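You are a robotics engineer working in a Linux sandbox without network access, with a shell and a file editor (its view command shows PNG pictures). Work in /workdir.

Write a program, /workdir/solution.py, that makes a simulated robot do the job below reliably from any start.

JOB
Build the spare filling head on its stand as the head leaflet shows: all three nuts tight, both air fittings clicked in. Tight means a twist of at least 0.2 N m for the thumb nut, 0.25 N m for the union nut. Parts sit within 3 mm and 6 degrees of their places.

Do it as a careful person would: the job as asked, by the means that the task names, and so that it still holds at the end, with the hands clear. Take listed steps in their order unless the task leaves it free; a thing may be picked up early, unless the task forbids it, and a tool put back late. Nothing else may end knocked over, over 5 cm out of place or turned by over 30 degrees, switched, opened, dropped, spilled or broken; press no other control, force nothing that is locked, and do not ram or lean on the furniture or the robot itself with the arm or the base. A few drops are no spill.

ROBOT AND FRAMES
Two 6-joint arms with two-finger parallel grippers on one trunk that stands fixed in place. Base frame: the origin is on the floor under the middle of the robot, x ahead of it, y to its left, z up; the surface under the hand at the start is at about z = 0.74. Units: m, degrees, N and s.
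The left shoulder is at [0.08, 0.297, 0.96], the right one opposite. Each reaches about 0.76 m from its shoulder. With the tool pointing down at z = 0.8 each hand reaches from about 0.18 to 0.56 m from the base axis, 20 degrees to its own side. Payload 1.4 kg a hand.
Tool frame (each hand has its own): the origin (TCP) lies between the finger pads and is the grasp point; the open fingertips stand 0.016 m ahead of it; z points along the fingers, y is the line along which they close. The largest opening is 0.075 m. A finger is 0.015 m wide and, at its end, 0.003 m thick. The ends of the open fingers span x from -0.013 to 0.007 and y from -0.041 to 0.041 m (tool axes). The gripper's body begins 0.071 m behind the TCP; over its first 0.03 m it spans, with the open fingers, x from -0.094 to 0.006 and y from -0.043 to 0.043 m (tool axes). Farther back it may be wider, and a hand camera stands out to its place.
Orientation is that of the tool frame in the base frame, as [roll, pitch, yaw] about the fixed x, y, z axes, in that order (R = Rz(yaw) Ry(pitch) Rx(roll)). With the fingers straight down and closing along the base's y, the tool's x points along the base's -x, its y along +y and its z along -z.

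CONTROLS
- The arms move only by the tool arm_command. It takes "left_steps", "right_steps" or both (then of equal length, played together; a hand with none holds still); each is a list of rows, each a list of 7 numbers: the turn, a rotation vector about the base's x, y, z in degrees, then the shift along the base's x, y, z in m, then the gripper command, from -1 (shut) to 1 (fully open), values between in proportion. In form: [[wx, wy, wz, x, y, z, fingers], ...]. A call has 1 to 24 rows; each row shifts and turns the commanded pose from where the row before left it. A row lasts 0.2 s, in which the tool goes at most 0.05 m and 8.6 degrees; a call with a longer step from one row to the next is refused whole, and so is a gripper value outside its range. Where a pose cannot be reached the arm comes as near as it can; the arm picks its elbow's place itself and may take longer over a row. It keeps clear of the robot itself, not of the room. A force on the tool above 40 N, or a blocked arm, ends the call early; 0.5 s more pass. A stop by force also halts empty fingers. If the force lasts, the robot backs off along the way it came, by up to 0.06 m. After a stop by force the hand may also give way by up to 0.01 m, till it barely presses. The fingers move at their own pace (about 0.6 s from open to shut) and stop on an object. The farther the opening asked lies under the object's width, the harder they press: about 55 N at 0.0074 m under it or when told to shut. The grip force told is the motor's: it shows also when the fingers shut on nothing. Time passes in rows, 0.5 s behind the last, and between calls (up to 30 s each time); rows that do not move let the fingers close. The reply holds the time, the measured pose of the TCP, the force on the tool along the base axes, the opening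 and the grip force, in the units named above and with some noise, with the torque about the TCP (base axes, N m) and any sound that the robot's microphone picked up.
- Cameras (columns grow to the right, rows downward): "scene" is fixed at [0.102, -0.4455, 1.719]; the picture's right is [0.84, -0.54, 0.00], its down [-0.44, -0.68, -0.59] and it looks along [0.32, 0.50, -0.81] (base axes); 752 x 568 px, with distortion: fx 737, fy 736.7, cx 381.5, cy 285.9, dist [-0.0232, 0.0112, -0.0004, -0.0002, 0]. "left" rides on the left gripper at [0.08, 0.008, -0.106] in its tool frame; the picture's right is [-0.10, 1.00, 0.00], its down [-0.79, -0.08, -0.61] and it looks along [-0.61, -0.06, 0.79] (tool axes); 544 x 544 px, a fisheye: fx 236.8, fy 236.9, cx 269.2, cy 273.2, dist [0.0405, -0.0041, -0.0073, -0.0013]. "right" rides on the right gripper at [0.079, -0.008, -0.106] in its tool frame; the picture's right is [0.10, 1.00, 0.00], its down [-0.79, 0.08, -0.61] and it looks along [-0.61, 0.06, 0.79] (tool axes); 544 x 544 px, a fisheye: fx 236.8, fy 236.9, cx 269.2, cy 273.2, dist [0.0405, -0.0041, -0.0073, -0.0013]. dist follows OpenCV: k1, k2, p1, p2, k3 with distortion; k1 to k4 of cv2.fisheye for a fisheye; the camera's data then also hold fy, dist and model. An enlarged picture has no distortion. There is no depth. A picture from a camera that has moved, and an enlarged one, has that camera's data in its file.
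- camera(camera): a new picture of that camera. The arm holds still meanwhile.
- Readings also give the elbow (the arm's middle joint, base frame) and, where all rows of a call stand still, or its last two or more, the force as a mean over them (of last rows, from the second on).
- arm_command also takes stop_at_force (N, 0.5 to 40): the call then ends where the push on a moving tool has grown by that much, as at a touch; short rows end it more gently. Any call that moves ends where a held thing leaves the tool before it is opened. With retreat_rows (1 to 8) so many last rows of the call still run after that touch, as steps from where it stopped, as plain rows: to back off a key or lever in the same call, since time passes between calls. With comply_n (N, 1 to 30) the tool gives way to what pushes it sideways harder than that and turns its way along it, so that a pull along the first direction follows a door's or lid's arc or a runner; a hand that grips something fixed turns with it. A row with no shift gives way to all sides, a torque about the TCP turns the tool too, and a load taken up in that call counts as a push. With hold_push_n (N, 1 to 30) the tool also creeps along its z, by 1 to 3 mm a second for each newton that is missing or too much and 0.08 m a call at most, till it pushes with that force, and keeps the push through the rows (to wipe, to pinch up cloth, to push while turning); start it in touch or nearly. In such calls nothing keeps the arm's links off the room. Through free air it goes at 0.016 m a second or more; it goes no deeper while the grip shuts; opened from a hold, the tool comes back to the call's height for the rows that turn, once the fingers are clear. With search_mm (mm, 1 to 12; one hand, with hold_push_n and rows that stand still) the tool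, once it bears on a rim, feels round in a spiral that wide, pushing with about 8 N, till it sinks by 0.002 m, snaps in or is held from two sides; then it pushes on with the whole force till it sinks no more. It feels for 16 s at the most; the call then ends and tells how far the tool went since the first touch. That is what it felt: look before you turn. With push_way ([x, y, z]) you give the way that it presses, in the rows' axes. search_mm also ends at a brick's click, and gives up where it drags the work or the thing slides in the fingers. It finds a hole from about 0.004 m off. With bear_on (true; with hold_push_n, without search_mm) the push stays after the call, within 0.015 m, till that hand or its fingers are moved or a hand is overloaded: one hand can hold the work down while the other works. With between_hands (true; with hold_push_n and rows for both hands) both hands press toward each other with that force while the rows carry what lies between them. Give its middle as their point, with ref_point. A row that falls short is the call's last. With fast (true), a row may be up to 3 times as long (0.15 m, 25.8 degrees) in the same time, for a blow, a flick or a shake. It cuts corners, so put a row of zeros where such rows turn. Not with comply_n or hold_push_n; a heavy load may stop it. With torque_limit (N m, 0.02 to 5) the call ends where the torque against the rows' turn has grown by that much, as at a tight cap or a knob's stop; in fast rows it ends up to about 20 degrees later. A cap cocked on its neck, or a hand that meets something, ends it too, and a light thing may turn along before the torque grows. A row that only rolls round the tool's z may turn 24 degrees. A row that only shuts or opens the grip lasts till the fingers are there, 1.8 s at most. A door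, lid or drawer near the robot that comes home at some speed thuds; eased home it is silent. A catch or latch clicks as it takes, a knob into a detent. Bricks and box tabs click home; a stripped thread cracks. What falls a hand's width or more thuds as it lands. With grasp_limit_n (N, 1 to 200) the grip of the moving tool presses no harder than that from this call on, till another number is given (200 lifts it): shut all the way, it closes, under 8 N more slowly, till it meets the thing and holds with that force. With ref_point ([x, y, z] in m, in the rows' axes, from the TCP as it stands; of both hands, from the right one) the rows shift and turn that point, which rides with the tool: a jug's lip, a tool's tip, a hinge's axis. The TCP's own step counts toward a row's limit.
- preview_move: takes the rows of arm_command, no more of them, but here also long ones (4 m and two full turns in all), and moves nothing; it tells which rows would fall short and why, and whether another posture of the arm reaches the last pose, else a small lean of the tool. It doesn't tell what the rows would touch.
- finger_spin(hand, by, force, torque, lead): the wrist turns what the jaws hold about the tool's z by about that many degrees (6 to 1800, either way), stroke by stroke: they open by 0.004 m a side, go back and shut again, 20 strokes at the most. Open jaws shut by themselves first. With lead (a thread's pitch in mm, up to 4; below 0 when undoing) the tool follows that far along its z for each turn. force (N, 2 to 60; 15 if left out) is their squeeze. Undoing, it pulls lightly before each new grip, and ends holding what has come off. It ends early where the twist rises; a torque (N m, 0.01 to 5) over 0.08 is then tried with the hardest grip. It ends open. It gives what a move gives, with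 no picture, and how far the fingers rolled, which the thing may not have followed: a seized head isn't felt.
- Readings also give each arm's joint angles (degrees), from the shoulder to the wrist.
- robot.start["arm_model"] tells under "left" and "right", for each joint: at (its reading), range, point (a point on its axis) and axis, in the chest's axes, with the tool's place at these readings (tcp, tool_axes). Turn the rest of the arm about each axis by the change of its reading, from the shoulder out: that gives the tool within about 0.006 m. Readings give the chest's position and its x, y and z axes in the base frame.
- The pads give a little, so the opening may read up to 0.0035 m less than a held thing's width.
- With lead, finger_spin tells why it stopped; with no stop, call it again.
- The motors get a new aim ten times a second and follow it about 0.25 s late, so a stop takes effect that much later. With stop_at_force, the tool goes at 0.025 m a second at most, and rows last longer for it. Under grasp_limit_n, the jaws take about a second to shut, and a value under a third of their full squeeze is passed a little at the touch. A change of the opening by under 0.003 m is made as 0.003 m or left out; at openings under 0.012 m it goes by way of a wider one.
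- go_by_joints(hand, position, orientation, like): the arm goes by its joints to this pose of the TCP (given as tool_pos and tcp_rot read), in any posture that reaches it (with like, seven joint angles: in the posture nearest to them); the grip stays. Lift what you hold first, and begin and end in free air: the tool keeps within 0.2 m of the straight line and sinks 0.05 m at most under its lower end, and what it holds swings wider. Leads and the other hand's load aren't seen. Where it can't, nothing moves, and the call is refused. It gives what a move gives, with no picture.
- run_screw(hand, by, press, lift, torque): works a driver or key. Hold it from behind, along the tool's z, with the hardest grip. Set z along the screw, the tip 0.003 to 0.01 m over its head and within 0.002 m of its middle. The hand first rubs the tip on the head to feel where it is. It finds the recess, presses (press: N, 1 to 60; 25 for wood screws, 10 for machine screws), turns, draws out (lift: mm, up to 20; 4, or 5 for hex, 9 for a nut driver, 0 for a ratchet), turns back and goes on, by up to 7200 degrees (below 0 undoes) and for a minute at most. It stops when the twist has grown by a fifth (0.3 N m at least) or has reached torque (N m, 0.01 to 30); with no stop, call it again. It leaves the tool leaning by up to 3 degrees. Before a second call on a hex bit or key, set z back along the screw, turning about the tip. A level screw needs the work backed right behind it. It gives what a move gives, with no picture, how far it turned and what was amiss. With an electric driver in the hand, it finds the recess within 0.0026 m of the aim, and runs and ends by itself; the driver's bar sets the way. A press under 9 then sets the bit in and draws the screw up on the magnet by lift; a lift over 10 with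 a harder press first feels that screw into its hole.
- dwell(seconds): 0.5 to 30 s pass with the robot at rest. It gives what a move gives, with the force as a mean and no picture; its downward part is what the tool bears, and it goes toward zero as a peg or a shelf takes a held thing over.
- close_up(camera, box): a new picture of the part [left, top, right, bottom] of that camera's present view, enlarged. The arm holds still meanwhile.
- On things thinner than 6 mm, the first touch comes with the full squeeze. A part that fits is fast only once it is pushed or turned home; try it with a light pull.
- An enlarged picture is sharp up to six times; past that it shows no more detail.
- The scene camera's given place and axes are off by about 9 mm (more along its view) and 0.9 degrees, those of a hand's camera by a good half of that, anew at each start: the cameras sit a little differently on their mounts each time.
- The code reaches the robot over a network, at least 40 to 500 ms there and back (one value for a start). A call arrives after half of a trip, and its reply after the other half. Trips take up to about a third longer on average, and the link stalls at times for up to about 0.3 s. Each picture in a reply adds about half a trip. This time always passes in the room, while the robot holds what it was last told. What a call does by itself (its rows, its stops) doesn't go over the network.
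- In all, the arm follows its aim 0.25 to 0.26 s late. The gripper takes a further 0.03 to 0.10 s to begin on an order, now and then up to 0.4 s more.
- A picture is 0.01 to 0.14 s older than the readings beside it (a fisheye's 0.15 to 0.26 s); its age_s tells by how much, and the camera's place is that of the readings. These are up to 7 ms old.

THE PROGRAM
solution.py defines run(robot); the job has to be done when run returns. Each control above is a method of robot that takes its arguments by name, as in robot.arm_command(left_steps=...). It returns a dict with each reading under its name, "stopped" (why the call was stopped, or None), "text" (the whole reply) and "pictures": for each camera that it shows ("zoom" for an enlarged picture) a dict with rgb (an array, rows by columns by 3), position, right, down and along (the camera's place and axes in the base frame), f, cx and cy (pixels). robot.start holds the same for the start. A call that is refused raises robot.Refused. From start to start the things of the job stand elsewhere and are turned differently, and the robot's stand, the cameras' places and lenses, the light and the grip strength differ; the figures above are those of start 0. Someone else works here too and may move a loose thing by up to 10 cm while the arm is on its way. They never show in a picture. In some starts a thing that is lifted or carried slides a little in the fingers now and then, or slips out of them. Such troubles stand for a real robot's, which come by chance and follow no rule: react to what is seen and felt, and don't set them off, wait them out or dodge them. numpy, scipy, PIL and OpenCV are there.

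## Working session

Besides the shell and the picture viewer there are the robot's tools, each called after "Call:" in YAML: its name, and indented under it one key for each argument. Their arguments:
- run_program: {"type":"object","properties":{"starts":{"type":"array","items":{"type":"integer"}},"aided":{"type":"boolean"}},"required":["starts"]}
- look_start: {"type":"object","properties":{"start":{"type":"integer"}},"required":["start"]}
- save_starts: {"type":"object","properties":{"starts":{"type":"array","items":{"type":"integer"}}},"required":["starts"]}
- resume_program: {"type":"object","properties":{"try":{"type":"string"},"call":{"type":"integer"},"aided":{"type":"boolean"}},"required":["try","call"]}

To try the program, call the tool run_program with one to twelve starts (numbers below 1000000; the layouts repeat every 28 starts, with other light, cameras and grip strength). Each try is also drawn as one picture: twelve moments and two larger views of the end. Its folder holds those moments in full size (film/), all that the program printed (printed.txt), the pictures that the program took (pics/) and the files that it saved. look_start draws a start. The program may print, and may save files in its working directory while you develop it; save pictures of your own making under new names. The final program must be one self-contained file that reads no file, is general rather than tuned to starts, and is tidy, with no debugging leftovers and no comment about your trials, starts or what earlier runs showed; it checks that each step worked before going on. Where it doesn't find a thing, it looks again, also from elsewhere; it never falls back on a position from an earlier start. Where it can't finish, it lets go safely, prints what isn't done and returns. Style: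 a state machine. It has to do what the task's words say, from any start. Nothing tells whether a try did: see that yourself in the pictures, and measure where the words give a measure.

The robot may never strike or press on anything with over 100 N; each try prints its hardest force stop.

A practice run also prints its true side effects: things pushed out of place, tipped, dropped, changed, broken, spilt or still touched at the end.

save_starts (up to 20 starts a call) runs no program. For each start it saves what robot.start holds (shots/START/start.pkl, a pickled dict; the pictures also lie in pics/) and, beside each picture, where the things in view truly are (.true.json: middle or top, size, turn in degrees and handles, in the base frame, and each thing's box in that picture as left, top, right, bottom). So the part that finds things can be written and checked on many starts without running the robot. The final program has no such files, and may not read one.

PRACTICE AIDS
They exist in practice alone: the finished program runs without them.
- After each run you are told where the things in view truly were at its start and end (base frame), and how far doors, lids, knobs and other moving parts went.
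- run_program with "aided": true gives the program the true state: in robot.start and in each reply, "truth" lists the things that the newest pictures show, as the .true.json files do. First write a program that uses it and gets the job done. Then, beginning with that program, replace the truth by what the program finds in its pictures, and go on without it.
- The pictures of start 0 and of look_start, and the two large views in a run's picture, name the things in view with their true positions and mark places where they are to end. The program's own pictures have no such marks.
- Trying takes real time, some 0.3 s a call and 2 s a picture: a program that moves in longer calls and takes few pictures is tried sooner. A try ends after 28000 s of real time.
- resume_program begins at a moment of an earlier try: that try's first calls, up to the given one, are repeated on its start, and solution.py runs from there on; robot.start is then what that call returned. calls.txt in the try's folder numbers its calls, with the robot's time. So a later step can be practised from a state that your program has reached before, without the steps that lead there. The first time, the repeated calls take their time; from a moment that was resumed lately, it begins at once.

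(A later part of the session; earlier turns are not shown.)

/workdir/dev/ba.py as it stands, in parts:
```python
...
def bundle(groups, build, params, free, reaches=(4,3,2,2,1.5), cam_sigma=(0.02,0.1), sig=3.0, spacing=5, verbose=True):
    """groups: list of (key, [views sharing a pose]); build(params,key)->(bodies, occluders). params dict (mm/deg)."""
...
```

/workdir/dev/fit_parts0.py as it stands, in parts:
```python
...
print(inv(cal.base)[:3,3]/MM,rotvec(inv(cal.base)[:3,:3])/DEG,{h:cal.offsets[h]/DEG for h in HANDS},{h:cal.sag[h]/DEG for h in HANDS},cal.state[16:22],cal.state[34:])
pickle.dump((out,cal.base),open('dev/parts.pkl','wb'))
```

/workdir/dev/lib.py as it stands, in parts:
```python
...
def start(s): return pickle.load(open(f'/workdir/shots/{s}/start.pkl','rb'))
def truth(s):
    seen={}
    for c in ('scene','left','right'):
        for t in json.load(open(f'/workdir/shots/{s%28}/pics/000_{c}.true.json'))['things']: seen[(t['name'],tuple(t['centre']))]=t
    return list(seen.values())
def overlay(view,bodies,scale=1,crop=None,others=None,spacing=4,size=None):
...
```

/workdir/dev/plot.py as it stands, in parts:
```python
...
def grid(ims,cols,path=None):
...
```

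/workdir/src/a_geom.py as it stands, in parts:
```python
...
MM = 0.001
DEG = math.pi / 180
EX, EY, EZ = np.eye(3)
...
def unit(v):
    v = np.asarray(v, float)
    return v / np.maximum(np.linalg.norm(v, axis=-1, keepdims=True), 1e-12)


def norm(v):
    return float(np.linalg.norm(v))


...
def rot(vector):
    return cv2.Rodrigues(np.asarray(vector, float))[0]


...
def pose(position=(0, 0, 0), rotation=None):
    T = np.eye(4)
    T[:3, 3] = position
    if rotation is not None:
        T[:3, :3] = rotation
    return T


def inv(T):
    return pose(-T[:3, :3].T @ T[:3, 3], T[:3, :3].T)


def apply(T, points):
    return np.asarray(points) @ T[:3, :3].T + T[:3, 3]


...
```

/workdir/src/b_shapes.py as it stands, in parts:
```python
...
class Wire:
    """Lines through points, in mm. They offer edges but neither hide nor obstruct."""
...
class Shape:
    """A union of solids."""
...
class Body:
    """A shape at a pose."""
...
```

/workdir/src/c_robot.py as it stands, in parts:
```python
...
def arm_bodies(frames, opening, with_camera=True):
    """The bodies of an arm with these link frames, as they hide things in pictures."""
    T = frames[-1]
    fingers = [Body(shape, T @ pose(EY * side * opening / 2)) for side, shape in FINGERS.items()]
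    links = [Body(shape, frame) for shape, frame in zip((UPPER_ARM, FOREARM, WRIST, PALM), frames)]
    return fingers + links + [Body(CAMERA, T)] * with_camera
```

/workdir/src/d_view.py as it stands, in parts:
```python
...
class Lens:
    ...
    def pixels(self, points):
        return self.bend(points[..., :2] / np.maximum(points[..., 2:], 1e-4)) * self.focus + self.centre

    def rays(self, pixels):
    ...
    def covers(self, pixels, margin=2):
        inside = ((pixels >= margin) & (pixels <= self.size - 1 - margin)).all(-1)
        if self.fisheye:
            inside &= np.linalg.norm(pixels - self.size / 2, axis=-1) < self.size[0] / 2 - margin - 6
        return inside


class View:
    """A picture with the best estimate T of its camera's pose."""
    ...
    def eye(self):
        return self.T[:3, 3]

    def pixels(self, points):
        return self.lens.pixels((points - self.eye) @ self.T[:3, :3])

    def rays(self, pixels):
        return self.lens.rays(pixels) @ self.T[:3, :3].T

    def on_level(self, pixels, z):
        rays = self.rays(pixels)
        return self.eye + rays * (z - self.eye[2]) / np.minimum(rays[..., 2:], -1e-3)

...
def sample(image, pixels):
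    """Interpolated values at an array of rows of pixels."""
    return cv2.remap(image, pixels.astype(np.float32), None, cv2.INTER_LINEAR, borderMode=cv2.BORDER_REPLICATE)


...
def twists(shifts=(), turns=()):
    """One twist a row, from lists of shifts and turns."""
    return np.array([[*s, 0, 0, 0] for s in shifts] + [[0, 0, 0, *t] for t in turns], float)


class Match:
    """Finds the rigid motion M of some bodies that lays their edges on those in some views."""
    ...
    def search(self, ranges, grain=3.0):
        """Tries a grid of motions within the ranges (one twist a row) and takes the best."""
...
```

View /workdir/dev/p.png

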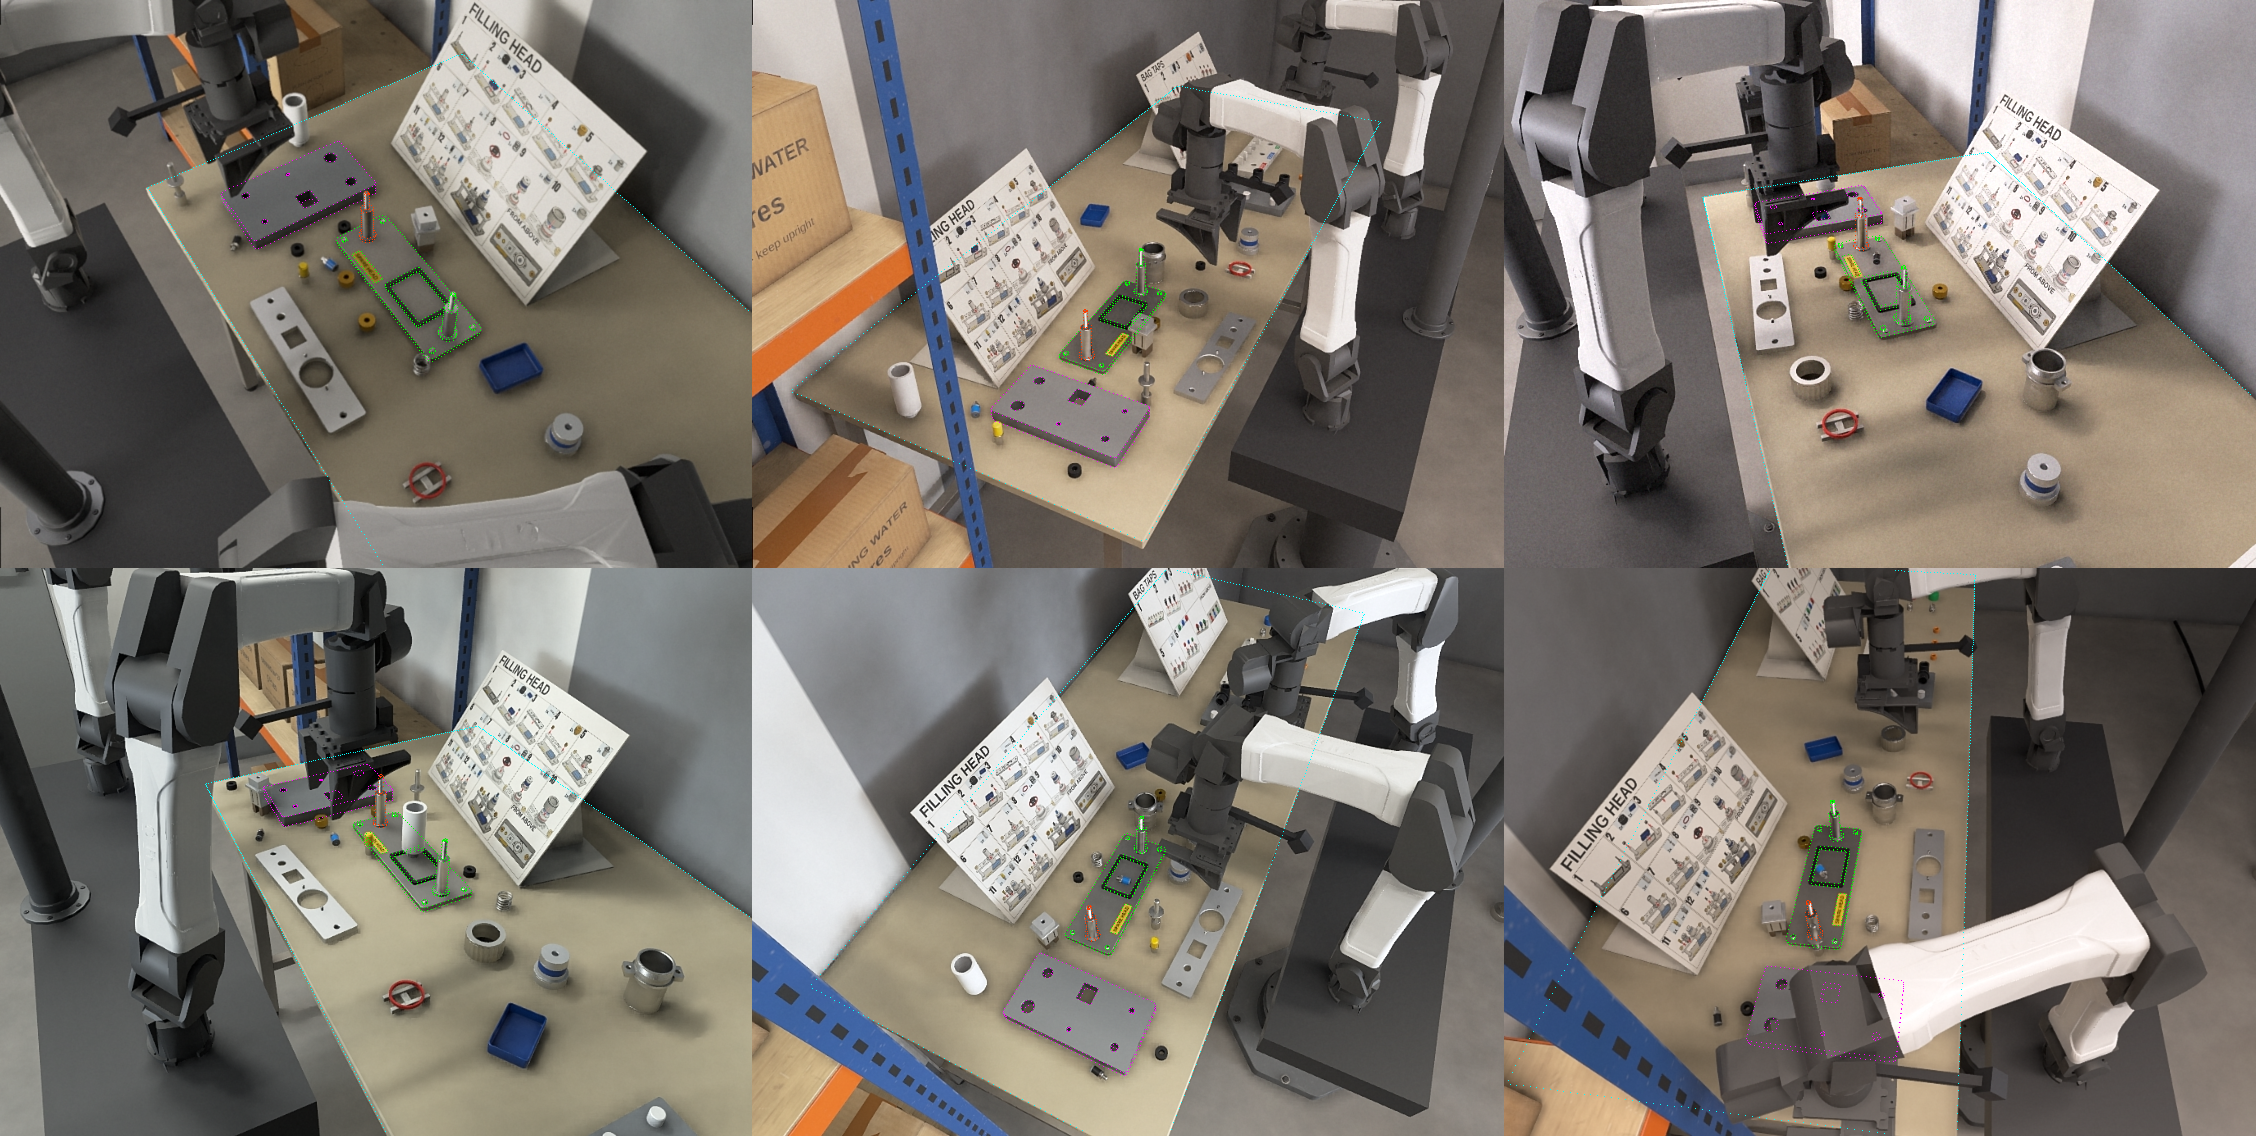

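```bash
cd /workdir; cat > dev/t.py <<'E'
from ba import *
S=pickle.load(open('dev/scene.pkl','rb'))
def V(s): v=View(start(s)['pictures']['scene']); v.T=S[s]; return v
def tri(obs):
    A=[];b=[]
    for s,p in obs:
        v=V(s); r=unit(v.rays(np.array(p,float))[:2]); n=np.array([-r[1],r[0]]); A.append(n); b.append(n@v.eye[:2])
    x=np.linalg.lstsq(np.array(A),np.array(b),rcond=None)[0]; return x/MM,(np.array(A)@x-b)/MM
print('front',tri([(5,(128,20)),(5,(220,520)),(9,(304,170)),(13,(30,410)),(17,(30,400))]))
print('back',tri([(0,(440,30)),(9,(468,80)),(7,(474,90))]))
for s,TL,TR,BR,BL in [(7,(498,91),(655,190),(539,347),(422,231)),(13,(159,242),(296,110),(363,229),(257,354)),(9,(503,83),(629,168),(521,318),(429,208))]:
    v=V(s); a,b=v.on_level(np.array([BL,BR],float),0); u=unit(b-a); n=np.cross(EZ,u); o=[]
    for p,c in ((TL,a),(TR,b)):
        r=v.rays(np.array(p,float)); P=v.eye+r*((c-v.eye)@u)/(r@u); o.append([(P-c)@n,P[2]])
    print(s,(a+b)/2/MM,norm(b-a)/MM,math.atan2(u[1],u[0])/DEG,np.array(o).ravel()/MM)
print('foot',V(7).on_level(np.array([[632,325.],[539,347]]),0)/MM)
ims=[]
x,y=np.meshgrid(np.arange(-700,1300,2),np.arange(500,-400,-2)); P=np.stack([x,y,0*x],-1)*MM
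for s in (2,13):
    v=V(s); ims.append(sample(v.rgb,v.pixels(P))*v.lens.covers(v.pixels(P))[...,None])
out,_=pickle.load(open('dev/parts.pkl','rb'))
for i in (33,35):
    v=View(out[i][5]); v.T=out[i][3]; ims.append(sample(v.rgb,v.pixels(P))*v.lens.covers(v.pixels(P))[...,None])
for im in ims:
    for X in range(-700,1300,100):
        cv2.putText(im,str(X),((X+700)//2-10,12),0,0.35,(255,0,0))
        for Y in range(-400,500,100): cv2.circle(im,((X+700)//2,(500-Y)//2),1+(Y==0),(255,0,0),-1)
grid(ims,2,'dev/p.png')
import collections
R=collections.defaultdict(list)
for s in range(20):
    g=[t for t in truth(s) if 'gasket' in t['name']][0]['centre']; o=np.round((np.array(g[:2])+[.16,.29]-[.015,.02])/.05)*.05+[.015,.02]
    for t in truth(s):
        p=apply(inv(pose([*o,.74],rot(-EZ*90*DEG))),t['centre'])/MM; R[t['name']].append(p)
        if t.get('tilt',0)>3 and 'fitting' not in t['name'] or 'fitting' in t['name'] and abs(t['tilt']-90)>3: print(s,t['name'],p,t['tilt'],t['yaw'])
for k,v in R.items(): print(k,np.min(v,0),np.max(v,0))
E
python dev/t.py
```

```text
front (array([-492.27,  -14.4 ]), array([ 0.58, -2.69, -1.33,  1.86,  0.08]))
back (array([-496.23,  423.55]), array([-1.3 ,  2.1 , -0.81]))
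7 [ 55.2 168.5   0. ] 383.383165620205 7.092452374458168 [149.06 266.17 162.63 243.93]
13 [ 37.35 142.2    0.  ] 391.3277575451788 -6.8817272162286445 [155.18 247.78 153.61 271.8 ]
9 [-47.89 162.74   0.  ] 407.44080493656884 -6.7146926236073705 [148.07 263.68 148.11 259.78]
foot [[249.01 367.17   0.  ]
 [245.42 192.17   0.  ]]
7 blue air fitting [-235.  -44.   15.] 0 -56.0
8 thumb nut [-148.  -14.   10.] 4 119.0
11 nozzle liner [54. 91. 20.] 90 65.0
12 nozzle liner [ -17. -139.   24.] 83 -120.0
15 nozzle liner [-169.   26.   34.] 71 -172.0
16 photo eye [-204. -224.    8.] 93 94.0
18 nozzle liner [-27.  95.  35.] 58 93.0
drip dish [ 216. -169.    9.] [447. 240.   9.]
buffer [-391. -219.    6.] [267.  90.   6.]
carrier plate [ -39. -218.    8.] [ 102. -149.    8.]
valve body [  95. -109.   39.] [449. 174.  39.]
nozzle liner [-382. -207.   20.] [ 54. 202.  59.]
valve stem [-371. -230.   49.] [ 42. 149.  49.]
valve spring [ -86. -197.   13.] [462. 197.  13.]
valve gasket [ 286. -164.   10.] [ 295. -155.   10.]
air cylinder [  -5. -168.   24.] [467. 176.  24.]
cap gripper [-385. -227.   40.] [-12. 222.  40.]
photo eye [-394. -224.    8.] [  3. 119.  23.]
thumb nut [-329. -226.   10.] [415.  84.  10.]
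union nut [ 116. -189.   17.] [465. 168.  17.]
blue air fitting [-375. -110.    8.] [ 44. 132.  16.]
black air fitting [-33. -78.   7.] [-33. -78.   7.]
```

View /workdir/dev/p.png

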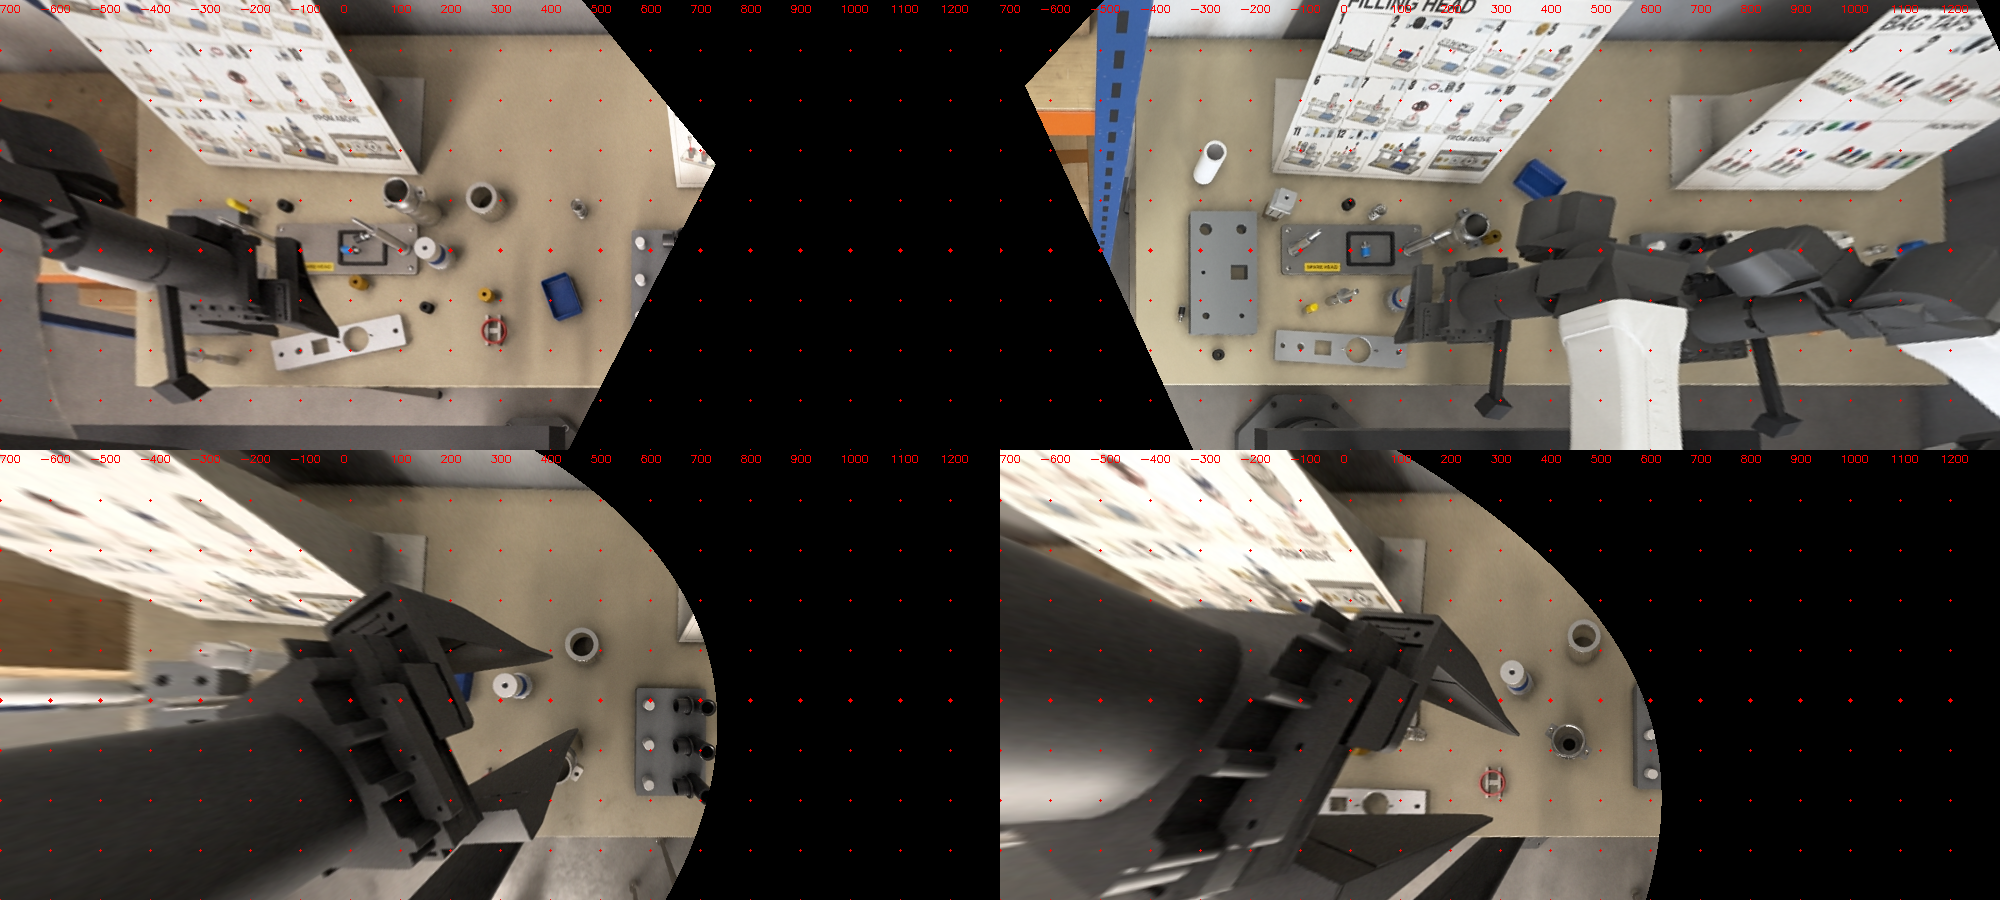

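```bash
cd /workdir
cat >> dev/lib.py <<'E'
def stand_of(s):
    g=[t for t in truth(s) if 'gasket' in t['name']][0]['centre']; o=np.round((np.array(g[:2])+[.16,.29]-[.015,.02])/.05)*.05+[.015,.02]
    return pose([*o,.74],rot(-EZ*90*DEG))
E
cat > dev/t.py <<'E'
from ba import *
S=pickle.load(open('dev/scene.pkl','rb'))
@functools.lru_cache(None)
def sh(w,d,h,z): return Shape(Wire([(-w,0,z),(w,0,z),(w,d,h),(-w,d,h),(-w,0,z)]))
B=[Body(STAND,np.eye(4)),Body(HOLDER,pose([-.26,-.05,0])),Body(TABLE,np.eye(4))]+[Body(POST,pose([x,0,0])) for x in(-.115,.115)]
P=dict(w=200,d=150,h=260,z=1); groups=[]
def build(P,s): return [Body(sh(P['w'],P['d'],P['h'],P['z']),pose([P[f'x{s}']*MM,P[f'y{s}']*MM,0],rot(EZ*P[f'a{s}']*DEG)))]+B,[]
for s in range(20):
    v=View(start(s)['pictures']['scene']); v.T=S[s]
    ms=[(Match([v],[Body(sh(200,150,260,1),pose([0,.16,0],rot(EZ*a*DEG)))],about=np.array([0,.16,0])).search(twists([EX*.15,EY*.08]),2),a) for a in range(-14,15,2)]
    m,a=max(ms,key=lambda m:m[0].score); P.update({f'x{s}':m.twist[0]/MM,f'y{s}':160+m.twist[1]/MM,f'a{s}':a}); groups.append((s,[v])); print(round(m.score,2),end=' ')
bundle(groups,build,P,list(P),(8,6,5,4,3,2,1.5),sig=10,verbose=False)
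print({k:round(float(v),1) for k,v in P.items()})
grid([overlay(groups[s][1][0],build(P,s)[0][:1],spacing=2,crop=build(P,s)[0][0],size=400) for s in (0,1,4,7,11,14,16,18)],4,'dev/p.png')
E
python dev/t.py
```

```text
0.37 0.42 0.42 0.44 0.5 0.52 0.45 0.39 0.54 0.45 0.45 0.47 0.44 0.45 0.46 0.48 0.5 0.43 0.34 0.46 {'w': 202.8, 'd': 151.7, 'h': 262.6, 'z': 2.9, 'x0': -64.8, 'y0': 146.6, 'a0': -2.6, 'x1': -33.3, 'y1': 113.9, 'a1': 0.0, 'x2': -66.1, 'y2': 158.5, 'a2': -2.3, 'x3': 4.3, 'y3': 163.1, 'a3': -3.7, 'x4': 1.2, 'y4': 155.8, 'a4': 2.2, 'x5': -40.3, 'y5': 118.7, 'a5': 4.3, 'x6': -47.5, 'y6': 172.0, 'a6': -11.4, 'x7': 48.6, 'y7': 160.6, 'a7': 5.9, 'x8': 24.1, 'y8': 163.3, 'a8': -13.3, 'x9': -58.9, 'y9': 160.4, 'a9': -7.2, 'x10': 66.2, 'y10': 165.7, 'a10': 0.5, 'x11': 69.7, 'y11': 166.6, 'a11': 14.5, 'x12': -17.3, 'y12': 144.4, 'a12': -1.1, 'x13': 55.6, 'y13': 143.2, 'a13': -2.9, 'x14': 0.5, 'y14': 143.7, 'a14': 9.7, 'x15': 6.8, 'y15': 140.9, 'a15': -2.0, 'x16': -26.9, 'y16': 170.7, 'a16': -7.7, 'x17': 0.4, 'y17': 155.2, 'a17': -8.9, 'x18': 87.7, 'y18': 122.9, 'a18': -3.5, 'x19': -18.2, 'y19': 144.2, 'a19': 7.6}
```

View /workdir/dev/p.png

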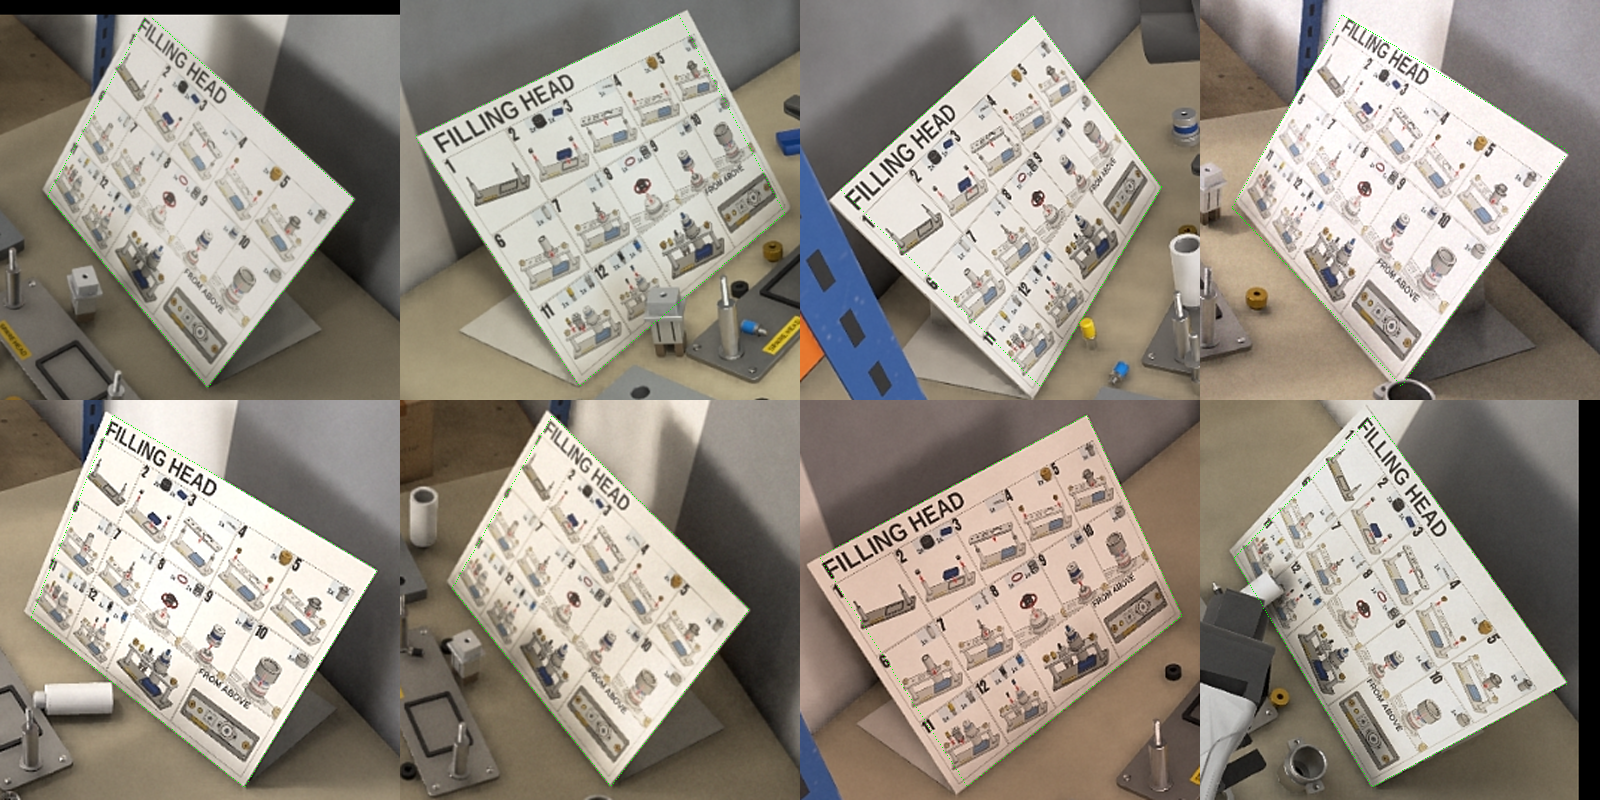

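```bash
cd /workdir; ls; wc -l src/*.py dev/*.py
```

```text
dev
pics
runs
shots
solution.py
src
start0
  182 src/a_geom.py
  274 src/b_shapes.py
   69 src/c_models.py
   57 src/c_robot.py
  245 src/d_view.py
   88 src/e_calib.py
   54 dev/ba.py
   44 dev/exp_head.py
   51 dev/fit_all.py
   59 dev/fit_fing.py
   43 dev/fit_parts.py
   23 dev/fit_parts0.py
   29 dev/fit_stand.py
   26 dev/fit_stand2.py
   27 dev/kin0.py
   17 dev/lay.py
   21 dev/leaf.py
   35 dev/lib.py
   26 dev/plot.py
   14 dev/t.py
 1384 total
```

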